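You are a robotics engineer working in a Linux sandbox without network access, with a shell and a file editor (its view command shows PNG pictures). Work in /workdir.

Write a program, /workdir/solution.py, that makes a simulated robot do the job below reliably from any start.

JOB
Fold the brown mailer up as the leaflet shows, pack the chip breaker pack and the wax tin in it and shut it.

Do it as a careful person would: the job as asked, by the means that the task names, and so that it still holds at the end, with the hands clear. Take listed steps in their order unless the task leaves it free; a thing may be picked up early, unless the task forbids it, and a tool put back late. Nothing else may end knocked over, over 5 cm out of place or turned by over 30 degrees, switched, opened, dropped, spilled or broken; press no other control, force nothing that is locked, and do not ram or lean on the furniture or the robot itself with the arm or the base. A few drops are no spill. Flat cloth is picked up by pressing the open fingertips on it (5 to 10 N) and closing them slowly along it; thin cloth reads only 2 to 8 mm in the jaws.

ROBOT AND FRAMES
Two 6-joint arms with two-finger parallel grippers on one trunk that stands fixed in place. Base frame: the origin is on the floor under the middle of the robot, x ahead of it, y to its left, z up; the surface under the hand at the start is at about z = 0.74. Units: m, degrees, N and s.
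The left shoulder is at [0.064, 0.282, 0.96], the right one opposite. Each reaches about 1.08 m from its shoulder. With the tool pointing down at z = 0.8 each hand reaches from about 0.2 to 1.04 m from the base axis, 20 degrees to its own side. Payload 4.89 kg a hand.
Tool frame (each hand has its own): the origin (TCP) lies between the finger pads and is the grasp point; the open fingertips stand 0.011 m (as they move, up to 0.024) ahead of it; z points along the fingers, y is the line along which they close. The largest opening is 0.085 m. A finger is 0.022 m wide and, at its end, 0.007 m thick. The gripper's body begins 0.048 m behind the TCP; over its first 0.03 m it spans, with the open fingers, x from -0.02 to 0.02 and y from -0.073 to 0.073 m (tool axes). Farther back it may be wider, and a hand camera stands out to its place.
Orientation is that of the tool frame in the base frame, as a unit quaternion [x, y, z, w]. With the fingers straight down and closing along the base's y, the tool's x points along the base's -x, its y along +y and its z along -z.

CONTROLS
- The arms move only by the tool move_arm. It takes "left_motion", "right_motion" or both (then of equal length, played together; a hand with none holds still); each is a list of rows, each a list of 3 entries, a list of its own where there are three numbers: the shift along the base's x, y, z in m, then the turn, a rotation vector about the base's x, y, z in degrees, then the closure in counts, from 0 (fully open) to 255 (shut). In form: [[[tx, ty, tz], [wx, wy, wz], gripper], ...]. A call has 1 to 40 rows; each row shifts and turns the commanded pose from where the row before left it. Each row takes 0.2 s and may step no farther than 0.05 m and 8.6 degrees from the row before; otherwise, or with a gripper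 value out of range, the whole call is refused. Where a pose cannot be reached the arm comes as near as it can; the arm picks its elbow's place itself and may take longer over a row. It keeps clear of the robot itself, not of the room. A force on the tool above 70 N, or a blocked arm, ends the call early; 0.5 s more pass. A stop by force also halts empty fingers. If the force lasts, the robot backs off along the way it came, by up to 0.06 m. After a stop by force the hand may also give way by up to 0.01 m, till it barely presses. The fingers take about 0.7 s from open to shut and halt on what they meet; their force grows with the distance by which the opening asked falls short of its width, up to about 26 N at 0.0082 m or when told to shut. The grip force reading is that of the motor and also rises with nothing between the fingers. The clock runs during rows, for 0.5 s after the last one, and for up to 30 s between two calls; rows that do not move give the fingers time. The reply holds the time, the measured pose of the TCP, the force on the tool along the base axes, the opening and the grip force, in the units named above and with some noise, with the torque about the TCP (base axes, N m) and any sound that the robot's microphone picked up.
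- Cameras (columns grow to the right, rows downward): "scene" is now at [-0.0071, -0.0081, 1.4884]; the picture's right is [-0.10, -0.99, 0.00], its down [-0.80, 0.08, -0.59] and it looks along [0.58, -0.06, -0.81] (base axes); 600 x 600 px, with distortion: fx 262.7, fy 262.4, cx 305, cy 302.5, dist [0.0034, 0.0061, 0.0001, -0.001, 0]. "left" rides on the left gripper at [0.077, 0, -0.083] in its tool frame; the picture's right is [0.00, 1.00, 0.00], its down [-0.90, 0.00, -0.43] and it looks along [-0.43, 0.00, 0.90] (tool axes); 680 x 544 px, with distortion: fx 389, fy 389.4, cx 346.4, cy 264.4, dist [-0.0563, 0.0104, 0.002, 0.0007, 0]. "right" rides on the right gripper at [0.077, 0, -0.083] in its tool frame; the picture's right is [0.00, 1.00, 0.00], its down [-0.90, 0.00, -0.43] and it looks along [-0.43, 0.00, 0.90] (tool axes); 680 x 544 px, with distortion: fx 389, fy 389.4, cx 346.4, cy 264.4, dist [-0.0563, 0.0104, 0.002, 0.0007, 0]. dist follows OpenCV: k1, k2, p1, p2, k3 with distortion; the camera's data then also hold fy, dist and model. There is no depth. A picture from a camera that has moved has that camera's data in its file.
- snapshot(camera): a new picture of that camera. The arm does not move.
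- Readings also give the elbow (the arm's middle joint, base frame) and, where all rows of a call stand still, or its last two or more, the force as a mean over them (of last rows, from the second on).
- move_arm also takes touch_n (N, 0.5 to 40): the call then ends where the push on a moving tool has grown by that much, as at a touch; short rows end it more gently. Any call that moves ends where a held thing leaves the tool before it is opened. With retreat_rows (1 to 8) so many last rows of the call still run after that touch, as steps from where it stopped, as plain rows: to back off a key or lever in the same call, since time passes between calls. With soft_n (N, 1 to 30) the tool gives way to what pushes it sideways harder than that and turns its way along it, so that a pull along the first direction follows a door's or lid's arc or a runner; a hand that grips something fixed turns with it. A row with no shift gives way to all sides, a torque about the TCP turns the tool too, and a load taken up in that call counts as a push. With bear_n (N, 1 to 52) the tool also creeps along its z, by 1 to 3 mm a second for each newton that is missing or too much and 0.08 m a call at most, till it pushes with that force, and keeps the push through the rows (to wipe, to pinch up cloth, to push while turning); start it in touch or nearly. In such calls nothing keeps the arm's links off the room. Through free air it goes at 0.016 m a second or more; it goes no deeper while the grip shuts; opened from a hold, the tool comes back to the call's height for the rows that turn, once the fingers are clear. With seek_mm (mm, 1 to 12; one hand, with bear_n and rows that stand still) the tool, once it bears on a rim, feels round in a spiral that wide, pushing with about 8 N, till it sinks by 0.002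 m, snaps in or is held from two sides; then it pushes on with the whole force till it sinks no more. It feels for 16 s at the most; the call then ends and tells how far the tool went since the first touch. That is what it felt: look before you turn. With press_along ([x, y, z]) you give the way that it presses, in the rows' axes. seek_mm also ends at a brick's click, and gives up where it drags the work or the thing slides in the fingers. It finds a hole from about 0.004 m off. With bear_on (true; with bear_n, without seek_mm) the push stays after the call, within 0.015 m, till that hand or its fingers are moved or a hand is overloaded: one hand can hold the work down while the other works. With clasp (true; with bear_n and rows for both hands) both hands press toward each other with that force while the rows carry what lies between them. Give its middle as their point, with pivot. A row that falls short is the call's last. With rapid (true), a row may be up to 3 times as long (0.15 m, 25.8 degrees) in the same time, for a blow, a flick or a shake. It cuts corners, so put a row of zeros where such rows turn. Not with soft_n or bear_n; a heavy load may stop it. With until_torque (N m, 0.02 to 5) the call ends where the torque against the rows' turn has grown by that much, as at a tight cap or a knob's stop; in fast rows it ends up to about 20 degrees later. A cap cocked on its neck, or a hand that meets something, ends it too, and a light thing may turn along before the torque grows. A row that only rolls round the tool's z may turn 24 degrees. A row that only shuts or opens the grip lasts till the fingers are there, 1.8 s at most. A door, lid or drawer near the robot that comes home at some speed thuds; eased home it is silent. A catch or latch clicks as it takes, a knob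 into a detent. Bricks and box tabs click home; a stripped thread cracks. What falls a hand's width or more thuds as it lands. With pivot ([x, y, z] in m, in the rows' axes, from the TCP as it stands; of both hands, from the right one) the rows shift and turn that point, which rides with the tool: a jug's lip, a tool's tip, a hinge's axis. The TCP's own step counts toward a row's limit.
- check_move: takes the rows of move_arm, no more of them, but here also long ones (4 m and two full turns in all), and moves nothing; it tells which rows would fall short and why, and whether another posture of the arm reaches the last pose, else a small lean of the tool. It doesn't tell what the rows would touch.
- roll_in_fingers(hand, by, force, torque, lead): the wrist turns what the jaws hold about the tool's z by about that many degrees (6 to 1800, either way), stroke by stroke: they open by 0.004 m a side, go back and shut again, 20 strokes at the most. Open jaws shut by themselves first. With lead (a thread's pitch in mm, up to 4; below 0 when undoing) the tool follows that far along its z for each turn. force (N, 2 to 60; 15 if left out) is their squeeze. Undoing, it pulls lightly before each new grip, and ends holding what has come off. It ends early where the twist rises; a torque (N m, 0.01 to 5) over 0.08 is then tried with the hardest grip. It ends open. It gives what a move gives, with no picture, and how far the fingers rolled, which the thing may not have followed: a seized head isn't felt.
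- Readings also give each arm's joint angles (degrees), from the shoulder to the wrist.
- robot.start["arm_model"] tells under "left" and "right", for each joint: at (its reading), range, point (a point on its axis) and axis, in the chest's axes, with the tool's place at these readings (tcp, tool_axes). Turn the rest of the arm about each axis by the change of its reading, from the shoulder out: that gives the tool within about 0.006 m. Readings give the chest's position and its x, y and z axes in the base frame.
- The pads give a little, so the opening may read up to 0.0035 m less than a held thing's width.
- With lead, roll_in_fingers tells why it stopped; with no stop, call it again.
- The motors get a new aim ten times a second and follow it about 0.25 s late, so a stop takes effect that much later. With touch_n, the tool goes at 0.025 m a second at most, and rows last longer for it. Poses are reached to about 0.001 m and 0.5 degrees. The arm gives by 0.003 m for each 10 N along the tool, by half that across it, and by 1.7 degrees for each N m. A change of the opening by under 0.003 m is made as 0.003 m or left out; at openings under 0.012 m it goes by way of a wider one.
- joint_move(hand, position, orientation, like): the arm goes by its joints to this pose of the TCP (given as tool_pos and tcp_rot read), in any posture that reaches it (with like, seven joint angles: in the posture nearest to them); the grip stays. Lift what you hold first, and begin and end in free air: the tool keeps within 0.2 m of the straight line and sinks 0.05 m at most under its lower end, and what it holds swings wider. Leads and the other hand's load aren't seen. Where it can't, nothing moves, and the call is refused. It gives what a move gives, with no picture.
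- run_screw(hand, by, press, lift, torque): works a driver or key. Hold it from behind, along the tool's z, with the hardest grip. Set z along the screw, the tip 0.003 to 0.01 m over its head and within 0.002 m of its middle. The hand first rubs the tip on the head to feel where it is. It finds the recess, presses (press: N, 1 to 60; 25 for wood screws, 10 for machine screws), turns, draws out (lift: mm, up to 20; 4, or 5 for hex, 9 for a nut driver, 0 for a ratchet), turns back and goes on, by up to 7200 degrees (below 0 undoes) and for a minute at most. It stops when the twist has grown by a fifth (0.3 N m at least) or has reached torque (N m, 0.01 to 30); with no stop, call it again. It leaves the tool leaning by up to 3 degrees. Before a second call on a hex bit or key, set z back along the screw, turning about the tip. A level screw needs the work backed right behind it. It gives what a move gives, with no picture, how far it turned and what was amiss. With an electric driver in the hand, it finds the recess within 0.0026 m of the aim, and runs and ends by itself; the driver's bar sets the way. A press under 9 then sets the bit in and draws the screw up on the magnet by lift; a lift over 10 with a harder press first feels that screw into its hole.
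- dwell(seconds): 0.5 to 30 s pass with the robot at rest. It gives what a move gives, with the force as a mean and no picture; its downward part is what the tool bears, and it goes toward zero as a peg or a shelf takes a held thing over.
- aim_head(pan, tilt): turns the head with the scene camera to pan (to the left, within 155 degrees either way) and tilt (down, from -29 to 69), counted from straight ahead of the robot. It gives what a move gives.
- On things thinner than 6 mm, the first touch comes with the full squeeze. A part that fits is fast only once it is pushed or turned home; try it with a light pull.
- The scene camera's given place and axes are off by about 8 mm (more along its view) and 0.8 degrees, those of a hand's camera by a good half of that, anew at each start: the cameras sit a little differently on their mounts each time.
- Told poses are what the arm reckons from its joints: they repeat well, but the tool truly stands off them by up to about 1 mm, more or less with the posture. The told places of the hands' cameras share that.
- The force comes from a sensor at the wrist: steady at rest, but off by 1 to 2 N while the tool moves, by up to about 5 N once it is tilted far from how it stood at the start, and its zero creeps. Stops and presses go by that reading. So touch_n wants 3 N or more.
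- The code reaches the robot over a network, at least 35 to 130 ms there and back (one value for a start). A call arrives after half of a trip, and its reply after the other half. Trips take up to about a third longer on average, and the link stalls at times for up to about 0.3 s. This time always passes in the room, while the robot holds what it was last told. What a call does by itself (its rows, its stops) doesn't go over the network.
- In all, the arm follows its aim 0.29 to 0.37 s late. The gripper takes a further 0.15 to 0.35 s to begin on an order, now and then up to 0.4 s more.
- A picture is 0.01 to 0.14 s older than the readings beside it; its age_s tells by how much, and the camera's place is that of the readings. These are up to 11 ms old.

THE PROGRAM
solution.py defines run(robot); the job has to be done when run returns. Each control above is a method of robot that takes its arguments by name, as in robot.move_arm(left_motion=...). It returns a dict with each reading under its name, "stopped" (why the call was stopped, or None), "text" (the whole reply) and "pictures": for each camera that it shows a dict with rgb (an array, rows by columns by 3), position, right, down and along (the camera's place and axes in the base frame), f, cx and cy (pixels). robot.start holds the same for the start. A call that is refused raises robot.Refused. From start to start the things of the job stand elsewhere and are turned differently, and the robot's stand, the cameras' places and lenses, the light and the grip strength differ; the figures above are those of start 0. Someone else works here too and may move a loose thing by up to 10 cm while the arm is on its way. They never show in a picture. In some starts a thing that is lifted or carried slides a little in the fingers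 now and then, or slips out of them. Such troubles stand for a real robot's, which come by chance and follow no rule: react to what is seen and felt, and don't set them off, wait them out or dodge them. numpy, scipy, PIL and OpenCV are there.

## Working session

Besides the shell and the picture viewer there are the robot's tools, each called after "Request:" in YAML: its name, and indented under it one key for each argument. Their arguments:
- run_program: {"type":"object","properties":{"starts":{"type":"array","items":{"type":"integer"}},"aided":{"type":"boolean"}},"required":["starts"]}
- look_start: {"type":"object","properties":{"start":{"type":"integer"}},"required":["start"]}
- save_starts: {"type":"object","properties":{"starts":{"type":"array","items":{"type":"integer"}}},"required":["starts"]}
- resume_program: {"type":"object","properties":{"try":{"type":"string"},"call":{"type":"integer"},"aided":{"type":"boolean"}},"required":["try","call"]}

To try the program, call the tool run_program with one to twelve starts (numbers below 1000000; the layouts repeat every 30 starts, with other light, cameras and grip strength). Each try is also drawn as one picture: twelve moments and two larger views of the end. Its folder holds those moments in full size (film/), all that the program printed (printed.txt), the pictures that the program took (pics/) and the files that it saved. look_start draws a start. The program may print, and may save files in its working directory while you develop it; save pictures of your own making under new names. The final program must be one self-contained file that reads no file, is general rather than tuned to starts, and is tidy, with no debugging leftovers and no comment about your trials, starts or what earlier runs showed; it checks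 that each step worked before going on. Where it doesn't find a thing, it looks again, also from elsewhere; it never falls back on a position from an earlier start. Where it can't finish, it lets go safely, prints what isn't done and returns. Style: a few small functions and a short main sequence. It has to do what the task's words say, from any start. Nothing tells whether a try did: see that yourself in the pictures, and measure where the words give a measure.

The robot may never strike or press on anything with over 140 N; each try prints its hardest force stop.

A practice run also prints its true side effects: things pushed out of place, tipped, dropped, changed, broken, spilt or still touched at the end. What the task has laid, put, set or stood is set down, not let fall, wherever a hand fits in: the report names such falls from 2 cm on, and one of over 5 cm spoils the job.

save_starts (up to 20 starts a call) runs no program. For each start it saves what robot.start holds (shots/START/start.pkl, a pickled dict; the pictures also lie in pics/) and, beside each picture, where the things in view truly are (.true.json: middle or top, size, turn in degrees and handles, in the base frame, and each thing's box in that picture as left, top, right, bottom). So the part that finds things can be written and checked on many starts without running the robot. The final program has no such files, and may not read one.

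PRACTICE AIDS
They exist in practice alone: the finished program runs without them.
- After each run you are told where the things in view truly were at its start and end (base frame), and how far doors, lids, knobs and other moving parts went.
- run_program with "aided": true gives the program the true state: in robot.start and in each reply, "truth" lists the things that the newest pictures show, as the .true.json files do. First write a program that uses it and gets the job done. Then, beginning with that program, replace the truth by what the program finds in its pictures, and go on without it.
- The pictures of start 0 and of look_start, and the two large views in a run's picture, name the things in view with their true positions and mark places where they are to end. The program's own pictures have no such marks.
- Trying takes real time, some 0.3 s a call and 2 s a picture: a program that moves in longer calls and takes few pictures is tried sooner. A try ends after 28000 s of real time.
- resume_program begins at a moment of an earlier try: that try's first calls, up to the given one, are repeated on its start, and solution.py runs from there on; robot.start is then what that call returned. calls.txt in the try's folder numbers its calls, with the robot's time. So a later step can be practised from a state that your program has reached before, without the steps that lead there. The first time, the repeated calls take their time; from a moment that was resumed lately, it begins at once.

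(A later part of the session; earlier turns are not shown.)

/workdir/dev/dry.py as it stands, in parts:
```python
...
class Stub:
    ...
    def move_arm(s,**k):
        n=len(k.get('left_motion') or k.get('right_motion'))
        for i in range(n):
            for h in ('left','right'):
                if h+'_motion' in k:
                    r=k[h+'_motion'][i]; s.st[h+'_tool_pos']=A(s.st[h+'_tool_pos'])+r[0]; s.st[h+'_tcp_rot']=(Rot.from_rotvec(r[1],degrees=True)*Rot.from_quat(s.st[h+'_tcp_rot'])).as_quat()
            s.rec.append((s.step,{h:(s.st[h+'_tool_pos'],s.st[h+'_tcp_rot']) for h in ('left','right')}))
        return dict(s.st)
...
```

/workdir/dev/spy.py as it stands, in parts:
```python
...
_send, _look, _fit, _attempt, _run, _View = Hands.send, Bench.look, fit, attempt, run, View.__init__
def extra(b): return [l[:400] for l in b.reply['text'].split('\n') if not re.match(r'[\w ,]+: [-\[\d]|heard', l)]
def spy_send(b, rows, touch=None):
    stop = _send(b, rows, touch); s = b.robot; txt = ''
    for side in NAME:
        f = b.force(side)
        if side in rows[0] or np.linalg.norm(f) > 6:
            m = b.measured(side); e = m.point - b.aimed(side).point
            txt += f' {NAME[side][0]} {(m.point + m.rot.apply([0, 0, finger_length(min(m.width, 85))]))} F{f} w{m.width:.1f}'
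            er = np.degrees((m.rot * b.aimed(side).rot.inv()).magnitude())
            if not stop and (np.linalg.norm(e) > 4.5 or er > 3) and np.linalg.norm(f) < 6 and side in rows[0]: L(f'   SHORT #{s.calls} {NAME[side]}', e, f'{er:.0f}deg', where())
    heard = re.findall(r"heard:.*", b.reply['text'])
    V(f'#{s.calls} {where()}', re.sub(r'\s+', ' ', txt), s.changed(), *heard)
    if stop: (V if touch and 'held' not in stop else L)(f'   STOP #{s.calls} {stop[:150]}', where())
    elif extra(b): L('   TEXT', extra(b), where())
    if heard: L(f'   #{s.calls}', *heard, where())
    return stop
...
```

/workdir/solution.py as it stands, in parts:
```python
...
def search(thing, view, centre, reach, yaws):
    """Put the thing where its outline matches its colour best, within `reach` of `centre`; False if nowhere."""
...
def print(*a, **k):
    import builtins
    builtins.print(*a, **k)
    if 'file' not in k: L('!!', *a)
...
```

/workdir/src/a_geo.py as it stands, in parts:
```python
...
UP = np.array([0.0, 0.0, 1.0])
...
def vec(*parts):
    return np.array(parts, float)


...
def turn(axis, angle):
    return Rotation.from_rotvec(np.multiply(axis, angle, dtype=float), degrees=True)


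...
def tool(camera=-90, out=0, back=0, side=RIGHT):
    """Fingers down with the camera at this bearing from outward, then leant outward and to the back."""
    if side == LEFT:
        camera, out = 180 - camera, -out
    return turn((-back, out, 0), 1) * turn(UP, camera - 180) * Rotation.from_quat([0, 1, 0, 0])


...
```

```bash
cd /workdir; for i in 0 1 11; do echo "--- $i"; sed -n '/== 5/,$p' runs/042_start$i/log.txt | cut -c1-190 | head -46; done
```

```text
--- 0
== 5 set_back_wall () #86 t=172
   TEXT ["left joints allow a turn about the tool's z of: [150.0, -190.0]"] set_back_wall:766>hold:665
   TEXT ["left joints allow a turn about the tool's z of: [150.0, -190.0]"] set_back_wall:766>hold:667>press:656
   TEXT ["left joints allow a turn about the tool's z of: [150.0, -190.0]"] set_back_wall:766>hold:667>press:659>push:519
   TEXT ["left joints allow a turn about the tool's z of: [150.0, -190.0]"] set_back_wall:766>hold:667>press:659>push:519
   TEXT ["right joints allow a turn about the tool's z of: [160.0, -180.0]"] set_back_wall:766>hold:668>look:591>view_from:569
   look r #92 err [ 0.8 -0.8  0.5] [0.91] 
   TEXT ["right joints allow a turn about the tool's z of: [150.0, -200.0]"] set_back_wall:767
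   TEXT ["right joints allow a turn about the tool's z of: [130.0, -210.0]"] set_back_wall:768
   TEXT ["right joints allow a turn about the tool's z of: [140.0, -200.0]"] set_back_wall:770
   TEXT ["right joints allow a turn about the tool's z of: [160.0, -180.0]"] set_back_wall:771>verify:679>withdraw:611
   TEXT ["right joints allow a turn about the tool's z of: [160.0, -180.0]"] set_back_wall:771>verify:680>look:591>view_from:569
   look r #99 err [ 1.1 -1.   0.2] [0.92] bacwal=77(78)
   TEXT ["right joints allow a turn about the tool's z of: [160.0, -180.0]"] withdraw:611
   TEXT ["left joints allow a turn about the tool's z of: [160.0, -180.0]"] withdraw:611
== 6 fold_ears (1,) #101 t=208
   TEXT ["left joints allow a turn about the tool's z of: [90.0, -250.0]"] fold_ears:787>hold_floor:674>hold:665
   TEXT ["left joints allow a turn about the tool's z of: [90.0, -250.0]"] fold_ears:787>hold_floor:674>hold:667>press:656
   TEXT ["left joints allow a turn about the tool's z of: [90.0, -250.0]"] fold_ears:787>hold_floor:674>hold:667>press:659>push:519
   TEXT ["left joints allow a turn about the tool's z of: [90.0, -250.0]"] fold_ears:787>hold_floor:674>hold:667>press:659>push:519
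   TEXT ["right joints allow a turn about the tool's z of: [160.0, -180.0]"] fold_ears:787>hold_floor:674>hold:668>look:591>view_from:569
   look r #107 err [ 0.5 -0.3  0.3] [0.93] 
   TEXT ["right joints allow a turn about the tool's z of: [240.0, -110.0]"] fold_ears:791
   TEXT ["right joints allow a turn about the tool's z of: [140.0, -200.0]"] fold_ears:792
   TEXT ["right joints allow a turn about the tool's z of: [170.0, -170.0]"] fold_ears:794
   TEXT ["right joints allow a turn about the tool's z of: [140.0, -200.0]"] fold_ears:791
   TEXT ["right joints allow a turn about the tool's z of: [140.0, -200.0]"] fold_ears:792
   TEXT ["right joints allow a turn about the tool's z of: [150.0, -200.0]"] fold_ears:794
   TEXT ["right joints allow a turn about the tool's z of: [160.0, -180.0]"] fold_ears:796>verify:679>withdraw:611
   TEXT ["right joints allow a turn about the tool's z of: [160.0, -180.0]"] fold_ears:796>verify:680>look:591>view_from:569
   look r #118 err [ 0.9 -1.3  0.3] [0.98] Rfroear=92(93) Rbacear=92(91)
   TEXT ["right joints allow a turn about the tool's z of: [160.0, -180.0]"] withdraw:611
   TEXT ["left joints allow a turn about the tool's z of: [160.0, -180.0]"] withdraw:611
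== 7 fold_ears (-1,) #120 t=266
   TEXT ["right joints allow a turn about the tool's z of: [230.0, -110.0]"] fold_ears:787>hold_floor:674>hold:665
   TEXT ["right joints allow a turn about the tool's z of: [230.0, -110.0]"] fold_ears:787>hold_floor:674>hold:667>press:656
   TEXT ["right joints allow a turn about the tool's z of: [230.0, -110.0]"] fold_ears:787>hold_floor:674>hold:667>press:659>push:519
   TEXT ["right joints allow a turn about the tool's z of: [230.0, -110.0]"] fold_ears:787>hold_floor:674>hold:667>press:659>push:519
   TEXT ["right joints allow a turn about the tool's z of: [230.0, -110.0]"] fold_ears:787>hold_floor:674>hold:667>press:659>push:519
   TEXT ["left joints allow a turn about the tool's z of: [160.0, -180.0]"] fold_ears:787>hold_floor:674>hold:668>look:591>view_from:569
   look l #127 err [ 0.3 -1.1 -0.3] [0.85] 
   TEXT ["left joints allow a turn about the tool's z of: [80.0, -260.0]"] fold_ears:791
   TEXT ["left joints allow a turn about the tool's z of: [180.0, -160.0]"] fold_ears:792
   TEXT ["left joints allow a turn about the tool's z of: [140.0, -200.0]"] fold_ears:794
   TEXT ["left joints allow a turn about the tool's z of: [170.0, -170.0]"] fold_ears:791
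   TEXT ["left joints allow a turn about the tool's z of: [180.0, -160.0]"] fold_ears:792
--- 1
== 5 set_back_wall () #85 t=171
   TEXT ["left joints allow a turn about the tool's z of: [170.0, -180.0]"] set_back_wall:766>hold:665
   TEXT ["left joints allow a turn about the tool's z of: [170.0, -180.0]"] set_back_wall:766>hold:667>press:656
   TEXT ["left joints allow a turn about the tool's z of: [170.0, -170.0]"] set_back_wall:766>hold:667>press:659>push:519
   TEXT ["left joints allow a turn about the tool's z of: [170.0, -170.0]"] set_back_wall:766>hold:667>press:659>push:519
   TEXT ["right joints allow a turn about the tool's z of: [180.0, -160.0]"] set_back_wall:766>hold:668>look:591>view_from:569
   look r #91 err [0.4 0.5 0.1] [0.98] 
   TEXT ["right joints allow a turn about the tool's z of: [150.0, -190.0]"] set_back_wall:767
   TEXT ["right joints allow a turn about the tool's z of: [140.0, -200.0]"] set_back_wall:768
   TEXT ["right joints allow a turn about the tool's z of: [150.0, -190.0]"] set_back_wall:770
   TEXT ["right joints allow a turn about the tool's z of: [180.0, -160.0]"] set_back_wall:771>verify:679>withdraw:611
   TEXT ["right joints allow a turn about the tool's z of: [180.0, -160.0]"] set_back_wall:771>verify:680>look:591>view_from:569
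   look r #98 err [0.2 0.5 0.3] [0.98] bacwal=78(77)
   TEXT ["right joints allow a turn about the tool's z of: [180.0, -160.0]"] withdraw:611
   TEXT ["left joints allow a turn about the tool's z of: [170.0, -170.0]"] withdraw:611
== 6 fold_ears (1,) #100 t=207
   TEXT ["left joints allow a turn about the tool's z of: [110.0, -230.0]"] fold_ears:787>hold_floor:674>hold:665
   TEXT ["left joints allow a turn about the tool's z of: [110.0, -230.0]"] fold_ears:787>hold_floor:674>hold:667>press:656
   TEXT ["left joints allow a turn about the tool's z of: [110.0, -230.0]"] fold_ears:787>hold_floor:674>hold:667>press:659>push:519
   TEXT ["left joints allow a turn about the tool's z of: [110.0, -230.0]"] fold_ears:787>hold_floor:674>hold:667>press:659>push:519
   TEXT ["right joints allow a turn about the tool's z of: [180.0, -160.0]"] fold_ears:787>hold_floor:674>hold:668>look:591>view_from:569
   look r #106 err [0.1 0.5 0.2] [0.98] 
   TEXT ["right joints allow a turn about the tool's z of: [250.0, -90.0]"] fold_ears:791
   TEXT ["right joints allow a turn about the tool's z of: [150.0, -190.0]"] fold_ears:792
   TEXT ["right joints allow a turn about the tool's z of: [190.0, -150.0]"] fold_ears:794
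   TEXT ["right joints allow a turn about the tool's z of: [160.0, -190.0]"] fold_ears:791
   TEXT ["right joints allow a turn about the tool's z of: [150.0, -190.0]"] fold_ears:792
   TEXT ["right joints allow a turn about the tool's z of: [160.0, -180.0]"] fold_ears:794
   TEXT ["right joints allow a turn about the tool's z of: [180.0, -160.0]"] fold_ears:796>verify:679>withdraw:611
   TEXT ["right joints allow a turn about the tool's z of: [180.0, -160.0]"] fold_ears:796>verify:680>look:591>view_from:569
   look r #117 err [ 0.2 -0.2  0.3] [0.97] Rfroear=92(94) Rbacear=92(92)
   TEXT ["right joints allow a turn about the tool's z of: [180.0, -160.0]"] withdraw:611
   TEXT ["left joints allow a turn about the tool's z of: [170.0, -170.0]"] withdraw:611
== 7 fold_ears (-1,) #119 t=265
   TEXT ["right joints allow a turn about the tool's z of: [240.0, -100.0]"] fold_ears:787>hold_floor:674>hold:665
   TEXT ["right joints allow a turn about the tool's z of: [240.0, -100.0]"] fold_ears:787>hold_floor:674>hold:667>press:656
   TEXT ["right joints allow a turn about the tool's z of: [240.0, -100.0]"] fold_ears:787>hold_floor:674>hold:667>press:659>push:519
   TEXT ["right joints allow a turn about the tool's z of: [240.0, -100.0]"] fold_ears:787>hold_floor:674>hold:667>press:659>push:519
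   TEXT ["left joints allow a turn about the tool's z of: [170.0, -170.0]"] fold_ears:787>hold_floor:674>hold:668>look:591>view_from:569
   look l #125 err [-1.6 -1.  -0.2] [0.93] 
   TEXT ["left joints allow a turn about the tool's z of: [100.0, -240.0]"] fold_ears:791
   TEXT ["left joints allow a turn about the tool's z of: [200.0, -150.0]"] fold_ears:792
   TEXT ["left joints allow a turn about the tool's z of: [160.0, -180.0]"] fold_ears:794
   TEXT ["left joints allow a turn about the tool's z of: [190.0, -150.0]"] fold_ears:791
   TEXT ["left joints allow a turn about the tool's z of: [200.0, -140.0]"] fold_ears:792
   TEXT ["left joints allow a turn about the tool's z of: [190.0, -150.0]"] fold_ears:794
--- 11
== 5 set_back_wall () #93 t=197
   TEXT ["left joints allow a turn about the tool's z of: [180.0, -170.0]"] set_back_wall:766>hold:665
   TEXT ["left joints allow a turn about the tool's z of: [180.0, -170.0]"] set_back_wall:766>hold:667>press:656
   TEXT ["left joints allow a turn about the tool's z of: [180.0, -170.0]"] set_back_wall:766>hold:667>press:659>push:519
   TEXT ["left joints allow a turn about the tool's z of: [180.0, -170.0]"] set_back_wall:766>hold:667>press:659>push:519
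   TEXT ["right joints allow a turn about the tool's z of: [190.0, -160.0]"] set_back_wall:766>hold:668>look:591>view_from:569
   look r #99 err [-0.4  0.4 -0.4] [0.95] 
   TEXT ["right joints allow a turn about the tool's z of: [150.0, -190.0]"] set_back_wall:767
   TEXT ["right joints allow a turn about the tool's z of: [140.0, -210.0]"] set_back_wall:768
   TEXT ["right joints allow a turn about the tool's z of: [150.0, -190.0]"] set_back_wall:770
   TEXT ["right joints allow a turn about the tool's z of: [190.0, -160.0]"] set_back_wall:771>verify:679>withdraw:611
   TEXT ["right joints allow a turn about the tool's z of: [190.0, -160.0]"] set_back_wall:771>verify:680>look:591>view_from:569
   look r #106 err [-0.3  0.1 -0.2] [0.98] bacwal=78(78)
   TEXT ["right joints allow a turn about the tool's z of: [190.0, -160.0]"] withdraw:611
   TEXT ["left joints allow a turn about the tool's z of: [180.0, -160.0]"] withdraw:611
== 6 fold_ears (1,) #108 t=234
   TEXT ["left joints allow a turn about the tool's z of: [120.0, -230.0]"] fold_ears:787>hold_floor:674>hold:665
   TEXT ["left joints allow a turn about the tool's z of: [120.0, -230.0]"] fold_ears:787>hold_floor:674>hold:667>press:656
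   TEXT ["left joints allow a turn about the tool's z of: [120.0, -230.0]"] fold_ears:787>hold_floor:674>hold:667>press:659>push:519
   TEXT ["left joints allow a turn about the tool's z of: [120.0, -230.0]"] fold_ears:787>hold_floor:674>hold:667>press:659>push:519
   TEXT ["right joints allow a turn about the tool's z of: [190.0, -160.0]"] fold_ears:787>hold_floor:674>hold:668>look:591>view_from:569
   look r #114 err [-0.2 -0.1 -0.1] [0.98] 
   TEXT ["right joints allow a turn about the tool's z of: [260.0, -80.0]"] fold_ears:791
   TEXT ["right joints allow a turn about the tool's z of: [150.0, -190.0]"] fold_ears:792
   SHORT #118 right [ -3.7  23.3 -56.3] 0deg fold_ears:794
   TEXT ["right hand out of reach, approached as far as the arm can: row 9 (row 9: the arm would meet the robot's body; short by 0.006 m and 0.0 degrees)", "right joints allow a turn about t
   SHORT #119 right [ 4.7 99.1 12. ] 27deg fold_ears:791
   TEXT ["right hand out of reach, approached as far as the arm can: row 1 (row 1: the arm would meet the robot's body; short by 0.023 m and 6.0 degrees)", "right joints allow a turn about t
   SHORT #120 right [ 4.9 99.  12.4] 27deg fold_ears:792
   TEXT ["right joints allow a turn about the tool's z of: [180.0, -160.0]"] fold_ears:792
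   SHORT #122 right [ 4.3 98.3 12.1] 27deg fold_ears:794
   TEXT ["right joints allow a turn about the tool's z of: [200.0, -150.0]"] fold_ears:794
   SHORT #123 right [ 4.5 98.4 12.1] 26deg fold_ears:796>verify:679>withdraw:611
   TEXT ["right joints allow a turn about the tool's z of: [210.0, -130.0]"] fold_ears:796>verify:679>withdraw:611
   SHORT #124 right [ 4.3 98.5 12.1] 26deg fold_ears:796>verify:680>look:591>view_from:569
   TEXT ["right joints allow a turn about the tool's z of: [210.0, -130.0]"] fold_ears:796>verify:680>look:591>view_from:569
   look r #125 err [-1.1 -1.9 -0.7] [0.25, 0.11] bacwal=78(58) Rfroear=92(-0) Rbacear=16(95)
!! fold_ears: the mailer does not look as it should
   SHORT #126 right [ 4.6 98.2 12.4] 26deg withdraw:611
   TEXT ["right joints allow a turn about the tool's z of: [210.0, -130.0]"] withdraw:611
   TEXT ["left joints allow a turn about the tool's z of: [180.0, -160.0]"] withdraw:611
   SHORT #128 right [ 4.8 99.3 12.1] 26deg find:576
   TEXT ["left joints allow a turn about the tool's z of: [160.0, -190.0]", "right joints allow a turn about the tool's z of: [210.0, -130.0]"] find:576
   fit #129 at [369.7 -87.7 -91.4] err [  4.7 -10.7   0.6] agree 0.65
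   TEXT ["left joints allow a turn about the tool's z of: [120.0, -220.0]"] fold_ears:787>hold_floor:674>hold:665
   TEXT ["left joints allow a turn about the tool's z of: [120.0, -220.0]"] fold_ears:787>hold_floor:674>hold:667>press:656
```

```bash
cd /workdir; sed -i "s/|heard', l)\]/|heard|\\\\w+ joints allow', l)]/" dev/spy.py; grep -n "def extra" dev/spy.py
cat > dev/l.sh <<'E'
#!/bin/bash
# l.sh RUN FROM [N] : log of a run from step FROM
cd /workdir; for d in runs/$1*; do echo "--- $d"; sed -n "/^== ${2:-0} /,\$p" $d/log.txt | grep -v "TEXT \[\"[a-z]* joints" | sed -E 's/ +/ /g' | cut -c1-${W:-170} | head -${3:-60}; done
E
cat > dev/v.sh <<'E'
#!/bin/bash
# v.sh RUN FROMCALL TOCALL : verbose log
cd /workdir; for d in runs/$1*; do awk -v a=$2 -v b=$3 '/^#/{n=substr($1,2)+0; if(n>=a&&n<=b)print}' $d/vlog.txt | sed -E 's/ +/ /g; s/\[ /[/g; s/^(#[0-9]+) [a-z_]+:/\1 /; s/>(hold_floor|hold|verify|look):[0-9]+//g' | cut -c1-${W:-200}; done
E
chmod +x dev/*.sh; dev/l.sh 042_start0 7 32; dev/l.sh 042_start1 7 16 | head -17
```

```text
56:def extra(b): return [l[:400] for l in b.reply['text'].split('\n') if not re.match(r'[\w ,]+: [-\[\d]|heard|\w+ joints allow', l)]
--- runs/042_start0
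== 7 fold_ears (-1,) #120 t=266
 look l #127 err [ 0.3 -1.1 -0.3] [0.85] 
 look l #138 err [ 0.1 -1.1 -0.3] [0.85] Lfroear=92(93) Lbacear=92(92)
== 8 raise_side (-1,) #140 t=325
 look l #146 err [ 0.2 -1. -0.2] [0.84] 
 look l #164 err [ 0.2 -0.4 -0.3] [0.9] Loutwal=53(53) Lwaltop=29(34) Linnwal=49(28)
== 9 lock_side (-1,) #166 t=393
 look r #168 err [ 0.7 -1.3 -0. ] [0.9] Lwaltop=23(34) Linnwal=44(28)
 look l #172 err [ 0.9 -0.7 -0.3] [0.94] frowal=121(90) bacwal=84(86) Lwaltop=20(34) Linnwal=42(28)
 #177 heard: click, click lock_side:882
 look l #186 err [-0.1 -1. -0.1] [0.93] frowal=120(91) Loutwal=89(90) Lwaltop=92(88) Linnwal=87(92)
== 10 raise_side (1,) #188 t=475
 look r #194 err [0.1 0.2 0.1] [0.97] 
 look r #211 err [-0.2 -0.1 -0.2] [0.96] Routwal=50(50) Rwaltop=25(56) Rinnwal=50(29)
== 11 lock_side (1,) #213 t=543
 look r #219 err [-0.1 0.2 -0. ] [0.94] Rwaltop=23(56) Rinnwal=51(29)
 #224 heard: click, click lock_side:882
 look r #233 err [0.1 0.5 0.1] [0.98] Routwal=90(90) Rwaltop=92(92) Rinnwal=87(88)
== 12 pack_breakers () #235 t=587
 fit chip breaker pack #237 err [4.8 1. ] -1 z 8 agree 0.75
 look r #239 err [0.4 0.2 0.1] [0.99] 
 look l #245 err [ 0.1 -0.7 -0.2] [0.97] 
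 SHORT #246 left [ 4.3 -33.7 -2.4] 3deg pack_breakers:968>pick:917
 TEXT ['left hand out of reach, approached as far as the arm can: row 7 (row 7: joint 3 at its end (1 is at the shoulder); short by 0.034 m and 3.0 degrees)', "left joint
 SHORT #247 left [ 4.1 -34.7 -1.5] 3deg pack_breakers:968>pick:919>view_from:569
 fit chip breaker pack #248 err [-0.3 -1.7] -0 z 8 agree 0.97
 SHORT #249 left [ 4.4 -34.1 -1.4] 3deg pack_breakers:968>pick:919>view_from:569
!! pack_breakers: the chip breaker pack is not where it should be
 SHORT #251 left [ 4.7 -34.4 -2.2] 3deg withdraw:611
 SHORT #253 left [ 4.9 -33.8 -2.5] 3deg pack_breakers:960>side_of:955>find:576
 fit chip breaker pack #254 err [ 5.8 -0.4] -1 z 8 agree 0.81
 look r #256 err [ 0.3 -0. 0.2] [0.98] 
--- runs/042_start1
== 7 fold_ears (-1,) #119 t=265
 look l #125 err [-1.6 -1. -0.2] [0.93] 
 look l #136 err [-1.5 -1.4 -0.2] [0.92] Lfroear=92(93) Lbacear=92(90)
== 8 raise_side (-1,) #138 t=323
 look l #144 err [-2.2 -1. -0.2] [0.93] 
 look l #162 err [-1.5 -1.3 -0.3] [0.97] Loutwal=61(61) Lwaltop=4(0) Linnwal=23(27)
== 9 lock_side (-1,) #164 t=391
 look r #166 err [0.2 0.8 0.3] [0.99] 
 look l #170 err [-1.3 -0.6 -0.2] [0.98] frowal=86(86) bacwal=83(83) Lwaltop=7(0)
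 look l #181 err [-0.3 -0.9 -0. ] [0.97] Rfroear=93(77) Rbacear=93(80) Loutwal=59(61) Lwaltop=15(2) Linnwal=48(70)
!! lock_side: the left outer wall stands at only 59 degrees
 look r #185 err [0.8 0.8 0.4] [0.99] frowal=79(88) bacwal=78(86) Rfroear=92(76) Rbacear=93(79) Lwaltop=18(2) Linnwal=52(70)
 look l #189 err [-1.4 -0.8 -0.1] [0.98] frowal=94(92) bacwal=87(88) Rfroear=92(78) Rbacear=92(81) Lwaltop=13(2) Linnwal=51(70)
 look l #203 err [-1. -0.7 -0.7] [0.98] Rfroear=93(74) Rbacear=92(78) Loutwal=61(62) Lwaltop=16(30) Linnwal=87(78)
!! lock_side: the left outer wall stands at only 61 degrees
 look r #207 err [0.2 0.7 0.2] [0.98] frowal=79(92) bacwal=78(88) Rfroear=93(76) Rbacear=92(78) Lwaltop=17(30) Linnwal=87(78)
```

```bash
cd /workdir; dev/v.sh 042_start1 144 180; echo; dev/v.sh 042_start0 154 163; echo;  dev/v.sh 042_start0 173 184; grep -n "crown\|flat\|lift\|down\|#.* up" runs/033_start1/log.txt -A1 | grep -v "^--" | head -30 | sed -E 's/ +/ /g; s/ (bacwal|frowal|[LR]bacear|[LR]froear|lid|[LR]lidwin|tucfla|Linnwal|Loutwal|Lwaltop)=-?[0-9]+//g; s/\[\(.*//' | paste - - | cut -c1-170
```

```text
#145 827>pry:690 r [12.4 -8. 6.2] F[5. -2.4 27.2] w0.0 l [-214.6 1.1 6. ] F[-0.2 1.6 0.6] w0.0 
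#146 827>pry:692>push:519 r [12.4 -8. 6.2] F[4.9 -2.3 27. ] w0.0 l [-214.3 0.5 2.8] F[-0. -4. 7.] w0.0 
#147 827>pry:695 r [12.4 -7.9 6.2] F[5.2 -2.9 27.5] w0.0 l [-239.4 0.6 0.9] F[0.3 0. -0.5] w0.0 
#148 827>pry:696>push:519 r [12.4 -7.9 6.2] F[4.9 -2.1 26.7] w0.0 l [-230.6 0.7 1. ] F[-3.1 -1. 1.1] w0.0 
#149 827>pry:696>push:519 r [12.3 -7.9 6.2] F[5.5 -2.4 27.1] w0.0 l [-230.4 0.7 1.1] F[-9.2 -0.6 -0.3] w0.0 
#150 827>pry:703 r [12.4 -7.9 6.2] F[5.4 -2. 27.1] w0.0 l [-201.9 0.9 51.6] F[-5. -1.3 5.6] w0.0 Linnwal=50 Lwaltop=10
#152 827>pry:707 r [12.4 -7.9 6.2] F[4.6 -2. 27.4] w0.0 l [-239.4 0.6 3.6] F[0.7 -0.8 -0.1] w0.0 Linnwal=26 Lwaltop=0
#153 832 r [12.3 -7.8 6.2] F[5.2 -2. 26.9] w0.0 l [-93.1 -0.3 93.3] F[-0.4 -1.3 0.9] w0.0 Linnwal=50 Loutwal=74 Lwaltop=11
#155 835 r [12.2 -7.8 6.2] F[4.6 -1.9 26.6] w0.0 l [-169.7 0.1 38.6] F[-0.1 -2.2 -0.1] w0.0 Linnwal=27 Loutwal=37 Lwaltop=1
#156 836 r [12.1 -7.7 6.2] F[4.1 -1.7 27.1] w0.0 l [-104.9 -0.3 72.9] F[-0.7 -1.7 -0.2] w0.0 Loutwal=90
#157 837 r [12. -7.7 6.2] F[4.5 -0.7 25.7] w0.0 l [-90.3 0.3 64.1] F[5.6 -7.2 34.8] w0.0 bacwal=65 frowal=67 Lbacear=142 Lfroear=146 Loutwal=106 Lwaltop=-1
#159 839 r [12. -7.7 6.2] F[4.2 -1. 27.3] w0.0 l [-214.8 0.2 109.9] F[0.5 -0.3 -0.1] w0.0 bacwal=61 frowal=63 Lbacear=90 Lfroear=93 Loutwal=61
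#160 840>withdraw:611 r [12. -7.7 6.2] F[4. -1.5 26.8] w0.0 l [-200.8 10.2 278.9] F[0.1 -2.2 -0.3] w0.0 
#161 840>view_from:569 r [11.9 -7.6 6.2] F[3.9 -1.4 27.1] w0.0 l [-200.6 10.3 278.8] F[0.3 -2.3 0.1] w0.0 
#163 611 r [12. -7.4 6.2] F[4. -1.4 26.9] w0.0 l [-200.9 9.9 278.8] F[0.4 -1.7 -0.4] w0.0 
#164 611 r [199.8 8.7 279.8] F[0.5 0. -0.4] w0.0 
#165 873>hold_ears:849>view_from:569 r [199.7 8.8 279.6] F[0.1 0. -0.7] w0.0 
#167 873>hold_ears:850 r [95. -1.7 71.6] F[0.8 -0.7 0.1] w61.2 
#168 873>hold_ears:852 r [95. -1.2 49. ] F[0.4 -0.5 5.4] w25.2 bacwal=83 frowal=86
#169 873>hold_ears:853>view_from:569 l [-200.7 9.6 279.9] F[-0.3 -2.1 -0.4] w0.0 
#171 877 l [-168.7 -0.5 68.9] F[0.6 -3. 0.7] w85.2 
#172 878 l [-87.2 -0.1 77.7] F[-4.7 -5.2 9.9] w67.2 Linnwal=44 Loutwal=79 Lwaltop=-6
#173 880 l [-90. 0.3 27. ] F[4.3 0.3 3.7] w56.9 frowal=87 Lbacear=104 Linnwal=118 Loutwal=86 Lwaltop=2 Rbacear=84 Rfroear=82 Rwin=-1
#174 881 l [-93.8 0.6 27.9] F[4.2 -0.7 1.4] w56.9 Lbacear=88 Lfroear=88 Linnwal=121 Loutwal=78 Lwaltop=-1
#175 882 l [-93.3 1.3 19.3] F[3.3 -2.8 17. ] w54.0 bacwal=86 Lbacear=91 Lfroear=92 Linnwal=119 Lwaltop=2 Rbacear=82 Rfroear=79
#176 883 l [-95.3 0.5 22. ] F[1.9 0.3 -0.6] w54.0 Lbacear=88 Lfroear=89 Rfroear=78
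#177 885 l [-95.5 0.2 26.9] F[-0.1 -0.4 -0.8] w70.8 Linnwal=81 Loutwal=73 Rbacear=80
#178 886 l [-95.7 -0.3 84.4] F[0.3 -0.2 -0.8] w70.8 Linnwal=70 Loutwal=61 lid=-2
#179 891>withdraw:611 l [-200.6 9.7 279.1] F[0.4 -2. -0.4] w0.0 
#180 891>view_from:569 l [-200.5 10.6 279.3] F[0.2 -2. -0.4] w0.0 
#144 787>view_from:569 r [202.7 111.9 294.7] F[0.3 -0.5 -0.4] w0.0 l [-12.2 -8.1 6.5] F[-9.5 -4.1 26.4] w0.0 
#146 611 r [202.5 111.2 294.9] F[-0.3 -0.9 -0.1] w0.0 l [-12. -8. 6.5] F[-8.5 -3.4 25.7] w0.0 
#147 611 l [-200.3 10.4 279.8] F[-0.1 -0.6 -1.6] w0.0 
#148 576 r [311.2 238.3 330.1] F[0.4 -0.3 -0.3] w0.0 l [-490.7 117.4 315.6] F[0.6 0. -0.2] w0.0 
#150 787 l [-19.4 -8.3 67.3] F[-1. 0.1 -0.2] w0.0 
#151 787>press:656 l [-13.9 -8. 14.1] F[-0.5 -0.2 -0.3] w0.0 
#152 787>press:659>push:519 l [-12.3 -7.3 6.3] F[-4.4 -3. 17.9] w0.0 
#153 787>press:659>push:519 l [-12.3 -7.3 6.2] F[-5.9 -4.6 26.1] w0.0 
#154 787>view_from:569 r [203. 111.1 295.5] F[-0.1 -0.7 -0.2] w0.0 l [-12.3 -7.3 6.2] F[-5.9 -4.2 25.9] w0.0 
#156 611 r [202.5 111.6 294.8] F[0.4 -1.2 0.1] w0.0 l [-12.2 -7.2 6.2] F[-5.2 -4. 25.4] w0.0 
#157 611 l [-200.4 10.6 279. ] F[0.4 -0.2 -0.9] w0.0 
#158 576 r [310.4 237.9 330.7] F[-0.1 -0.7 -0.8] w0.0 l [-492.1 118.6 315.4] F[1.6 0.3 -0.6] w0.0 

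#154 827>pry:707 r [12.6 -7.4 6.3] F[5.8 -4.8 25.4] w0.0 l [-240.5 0.2 2.5] F[-0.1 -0.5 -0.3] w0.0 Linnwal=27 Lwaltop=1
#155 832 r [12.8 -7.3 6.2] F[4.6 -4.3 25.1] w0.0 l [-94.1 0.1 93.2] F[-1.4 -0. 0.8] w0.0 Linnwal=49 Loutwal=76 Lwaltop=11
#157 835 r [12.7 -7.3 6.2] F[4.3 -4.5 25.5] w0.0 l [-170.3 -0.1 37.2] F[-0.3 -0.3 -0.1] w0.0 Linnwal=27 Loutwal=38 Lwaltop=1
#158 836 r [12.5 -7.2 6.2] F[4.8 -3.9 25.3] w0.0 l [-105.8 -0.1 72.7] F[-1.5 -0.8 -0.6] w0.0 Loutwal=90
#159 837 r [12.4 -7.1 6.2] F[4.6 -1.7 24.1] w0.0 l [-92.3 0.6 63.5] F[2.3 -5.5 30.4] w0.0 Lbacear=110 Lfroear=110 Linnwal=37 Loutwal=95 Lwaltop=60
#161 839 r [12.1 -6.9 6.2] F[4.8 -1.9 24.8] w0.0 l [-215.4 0.4 109.6] F[0.8 -0.1 -0.6] w0.0 bacwal=68 Lbacear=92 Lfroear=93 Linnwal=28 Loutwal=53 Lwaltop=34
#162 840>withdraw:611 r [11.6 -7. 6.4] F[4.8 -2.3 24.8] w0.0 l [-200.4 9.8 279.3] F[-0.5 -0.7 -0.9] w0.0 
#163 840>view_from:569 r [11.6 -7. 6.4] F[4. -2.2 25. ] w0.0 l [-200.5 9.8 279.1] F[-0.6 -0.6 -0.9] w0.0 

#173 877 r [93.9 1. 49.7] F[-0.1 -0.1 6.3] w26.1 l [-167.6 1. 67.4] F[-0.8 -0.8 -0.5] w84.7 Rfroear=94
#174 878 l [-83.5 0.6 73.5] F[-1.7 -0.7 -1.5] w60.0 Loutwal=86 Rbacear=95 Rfroear=98
#175 880 l [-91.1 -0.1 20.8] F[4.1 0.2 -0.2] w30.7 Lbacear=90 Lfroear=89 Linnwal=63 Loutwal=89 Lwaltop=97
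#176 881 l [-93.2 -0.4 21.8] F[3.7 0.4 2.1] w9.6 Linnwal=115 Lwaltop=65
#177 882 l [-93.2 -0.1 18.6] F[1.5 -5.3 27.2] w9.6 Linnwal=99 Lwaltop=81 heard: click, click
#178 883 l [-93.4 -0.1 18.5] F[4.2 1.7 1.7] w9.6 
#179 885 l [-93.4 -0.3 20. ] F[-0.1 -0.5 0.1] w36.5 
#180 886 l [-94.9 -0.3 77.8] F[-0.2 -0.6 -0.3] w36.5 
#181 888 l [-94.7 -0.3 73.6] F[-0.1 -0.3 -0.6] w0.0 
#182 889 l [-94.1 -0.6 61.2] F[1. -6.1 25.8] w0.0 Linnwal=92 Lwaltop=89
#183 890 r [93.9 0.6 49.7] F[-1. -0. 6.] w25.5 l [-94.9 -0.5 73.8] F[-0. 0.1 -1.1] w0.0 lid=-3
#184 891>withdraw:611 r [94. 0.6 49.7] F[-0.3 -0.2 6. ] w25.5 l [-200. 9.9 278.9] F[-0.8 -0.2 -0.6] w0.0 
11:#154 lift r at [195.6 0.4 48.5] err [1.3 0.4 1.1] F [ 1.1 1.2 -1.1] op 0.0 	12- Rinnwal=38 Routwal=14 Rwaltop=7 
13:#155 lift r at [163.8 0.4 79.3] err [1.5 0.4 0.7] F [ 1.8 0.3 -0.9] op 0.0 	14- Rinnwal=42 Routwal=36 Rwaltop=9 
15:#156 lift r at [93.9 0.5 94.6] err [0.5 0.4 1.8] F [1.5 0.6 1. ] op 0.0 	16- Rinnwal=45 Routwal=77 Rwaltop=10 
17:#157 down r at [170.7 -0. 39.2] err [ 1. -0.1 0.9] F [ 0.5 0.4 -0.6] op 0.0 	18- Rinnwal=26 Routwal=36 Rwaltop=1 
19:#158 up r at [105.8 0.3 74.2] err [0.9 0.2 1.1] F [ 1.2 0.1 -0.6] op 0.0 	20- Rinnwal=26 Routwal=90 Rwaltop=2 
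21:#159 crown20 r at [102.6 0.3 74.2] err [1.3 0.2 1.9] F [2.9 0.2 2. ] op 0.0 	22- Rinnwal=32 Routwal=90 Rwaltop=7 
23:#160 crown40 r at [99.1 0.3 72.5] err [1.8 0.1 2.6] F [ 5.6 -0.1 3.2] op 0.0 	24- Rinnwal=45 Routwal=90 Rwaltop=15 
25:#161 crown62 r at [95.2 0.2 68.4] err [0.8 0. 3.1] F [2.1 0.8 5.4] op 0.0 	26- Rinnwal=47 Routwal=90 Rwaltop=35 
27:#162 flat4 r at [94.2 0.3 66.3] err [-0.1 0.2 5. ] F [ 0.2 -3. 9.2] op 0.0 	28- Rinnwal=45 Routwal=90 Rwaltop=45 
29:#163 flat8 r at [94.2 0.3 62.6] err [-0.2 0.2 5.3] F [ 0.8 -3.2 11.5] op 0.0 	30- Rinnwal=27 Routwal=88 Rwaltop=80 
31:#164 flat12 r at [94.6 0.1 61.5] err [ 0.2 -0.1 8.2] F [ 1.1 -1.7 16.4] op 0.0 	32- Rinnwal=26 Routwal=87 Rwaltop=93 
33:#165 flat15 r at [94.1 0.4 61.1] err [-0.3 0.2 10.8] F [ 1.2 -4.2 25.5] op 0.0 	34- Rinnwal=25 Routwal=88 Rwaltop=96 
45:#172 down r at [94.9 0.9 19. ] err [-0.3 0.7 10.5] F [ 2.2 -4.7 26.1] op 9.6 ['heard: click, click']	46- Rinnwal=99 Routwal=90 Rwaltop=81 
87:#204 down r at [-76.4 125.3 20.2] err [-0.7 -0.7 4. ] F [-0.4 -0.5 0.5] op 53.2 t=0.60 stopped in row 1 (right hand): the force on the tool changed 	88- Rwaltop=94 
```

```bash
cd /workdir; cat src/a_geo.py > solution.py; cat >> solution.py <<'E'
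def run(robot):
    r=robot.move_arm(left_motion=[[[0,0.03,0.01],[0,0,0],255]]*6,right_motion=[[[0,0,0],[0,0,0],255]]*6)
    p0=vec(*r['right_tool_pos']); R0=Rotation.from_quat(r['right_tcp_rot']); out=open('log.txt','w'); first=True
    for cam,o,bk,z in ((-90,0,0,.8),(0,0,0,.8),(-90,0,0,.9),(-90,0,0,1.05),(-90,22,0,.8),(-90,22,-12,.8),(-90,22,-12,.86),(-90,15,-25,.86),(-90,55,0,.8),(0,28,0,.8),(0,0,-35,.85),(-90,-10,0,.78)):
        R=turn(UP,-90)*tool(cam,o,bk); line=f'{cam} {o} {bk} {z}:'
        for y in (0.05,-.05,-.12,-.2,-.28,-.36,-.44):
            rows=[[(vec(.48,y,z)-p0).tolist(),(R*R0.inv()).as_rotvec(degrees=True).tolist(),255]]+[[[-.01,0,0],[0,0,0],255]]*36
            t=robot.check_move(right_motion=rows)['text']
            if first: print(t[:900],file=out); first=False
            m=re.search(r'row (\d+): ([^;]*)',t)
            line+=f" {y}:{480-10*(int(m.group(1))-1)}{'B' if 'body' in m.group(2) else 'J' if 'joint' in m.group(2) else m.group(2)[:20]}" if m else f' {y}:ok'
        print(line,file=out,flush=True)
E
```

```text
(no output)
```

Request:
run_program:
  starts: [10]
  aided: true

```text
start 10: the program ran to its end; ended at 10 s after 85 calls; force stops 0; side effects: none; picture: runs/043_start10/film.png
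truly, at the start (base frame, m): brown mailer middle [0.552, -0.039, 0.741], turned -74.0 degrees; chip breaker pack middle [0.744, 0.272, 0.748], turned -16.0 degrees; brown mailer inside top [0.556, -0.038, 0.743], turned -74.0 degrees; wax tin middle [0.76, -0.294, 0.748], turned 123.0 degrees; brown mailer right inner wall middle [0.606, -0.224, 0.741], turned to 0.0 degrees (shut 90.0, open 0.0); brown mailer right wall top middle [0.597, -0.193, 0.741], turned to 0.0 degrees (shut 90.0, open 0.0); brown mailer right outer wall middle [0.588, -0.162, 0.741], turned to -0.0 degrees (shut 90.0, open 0.0); brown mailer right back ear middle [0.664, -0.13, 0.741], turned to 0.0 degrees (shut 90.0, open 0.0); brown mailer left inner wall middle [0.499, 0.147, 0.741], turned to 0.0 degrees (shut 90.0, open 0.0); brown mailer right lid wing middle [0.742, -0.097, 0.741], turned to 0.0 degrees (shut 90.0, open 0.0); brown mailer right front ear middle [0.506, -0.175, 0.741], turned to -0.0 degrees (shut 90.0, open 0.0); brown mailer left wall top middle [0.508, 0.116, 0.741], turned to 0.0 degrees (shut 90.0, open 0.0); brown mailer left outer wall middle [0.517, 0.084, 0.741], turned to -0.0 degrees (shut 90.0, open 0.0); brown mailer left back ear middle [0.598, 0.098, 0.741], turned to 0.0 degrees (shut 90.0, open 0.0); brown mailer left front ear middle [0.44, 0.053, 0.741], turned to -0.0 degrees (shut 90.0, open 0.0); brown mailer left lid wing middle [0.682, 0.112, 0.741], turned to 0.0 degrees (shut 90.0, open 0.0)
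truly, at the end (base frame, m): brown mailer middle [0.552, -0.039, 0.741], turned -74.0 degrees; chip breaker pack middle [0.744, 0.272, 0.748], turned -16.0 degrees; brown mailer inside top [0.556, -0.038, 0.743], turned -74.0 degrees; wax tin middle [0.76, -0.294, 0.748], turned 123.0 degrees; brown mailer right inner wall middle [0.606, -0.224, 0.741], turned to 0.0 degrees (shut 90.0, open 0.0); brown mailer right wall top middle [0.597, -0.193, 0.741], turned to 0.0 degrees (shut 90.0, open 0.0); brown mailer right outer wall middle [0.588, -0.162, 0.741], turned to -0.0 degrees (shut 90.0, open 0.0); brown mailer right back ear middle [0.664, -0.13, 0.741], turned to 0.0 degrees (shut 90.0, open 0.0); brown mailer right lid wing middle [0.742, -0.097, 0.741], turned to 0.0 degrees (shut 90.0, open 0.0); brown mailer right front ear middle [0.506, -0.175, 0.741], turned to -0.0 degrees (shut 90.0, open 0.0); brown mailer back wall middle [0.633, -0.015, 0.741], turned to -0.0 degrees (shut 90.0, open 0.0); walnut brace middle [0.548, 0.407, 0.75], turned 2.0 degrees; walnut brace middle [0.545, 0.453, 0.75], turned 1.0 degrees; brown mailer lid middle [0.711, 0.007, 0.741], turned to -0.0 degrees (shut 90.0, open 0.0); brown mailer front wall middle [0.472, -0.062, 0.741], turned to 0.0 degrees (shut 90.0, open 0.0); walnut brace middle [0.548, 0.499, 0.75], turned -1.0 degrees
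truly, parts that move: brown mailer right inner wall turns from 90 (shut) to 0 (open) degrees: 0 at the start, 0 to 0 on the way, 0 at the end; brown mailer right wall top turns from 90 (shut) to 0 (open) degrees: 0 at the start, 0 to 0 on the way, 0 at the end; brown mailer right outer wall turns from 90 (shut) to 0 (open) degrees: -0 at the start, -0 to -0 on the way, -0 at the end; brown mailer right back ear turns from 90 (shut) to 0 (open) degrees: 0 at the start, 0 to 0 on the way, 0 at the end; brown mailer left inner wall turns from 90 (shut) to 0 (open) degrees: 0 at the start, 0 to 0 on the way, 0 at the end; brown mailer right lid wing turns from 90 (shut) to 0 (open) degrees: 0 at the start, 0 to 0 on the way, 0 at the end; brown mailer right front ear turns from 90 (shut) to 0 (open) degrees: -0 at the start, -0 to -0 on the way, -0 at the end; brown mailer left wall top turns from 90 (shut) to 0 (open) degrees: 0 at the start, 0 to 0 on the way, 0 at the end
```

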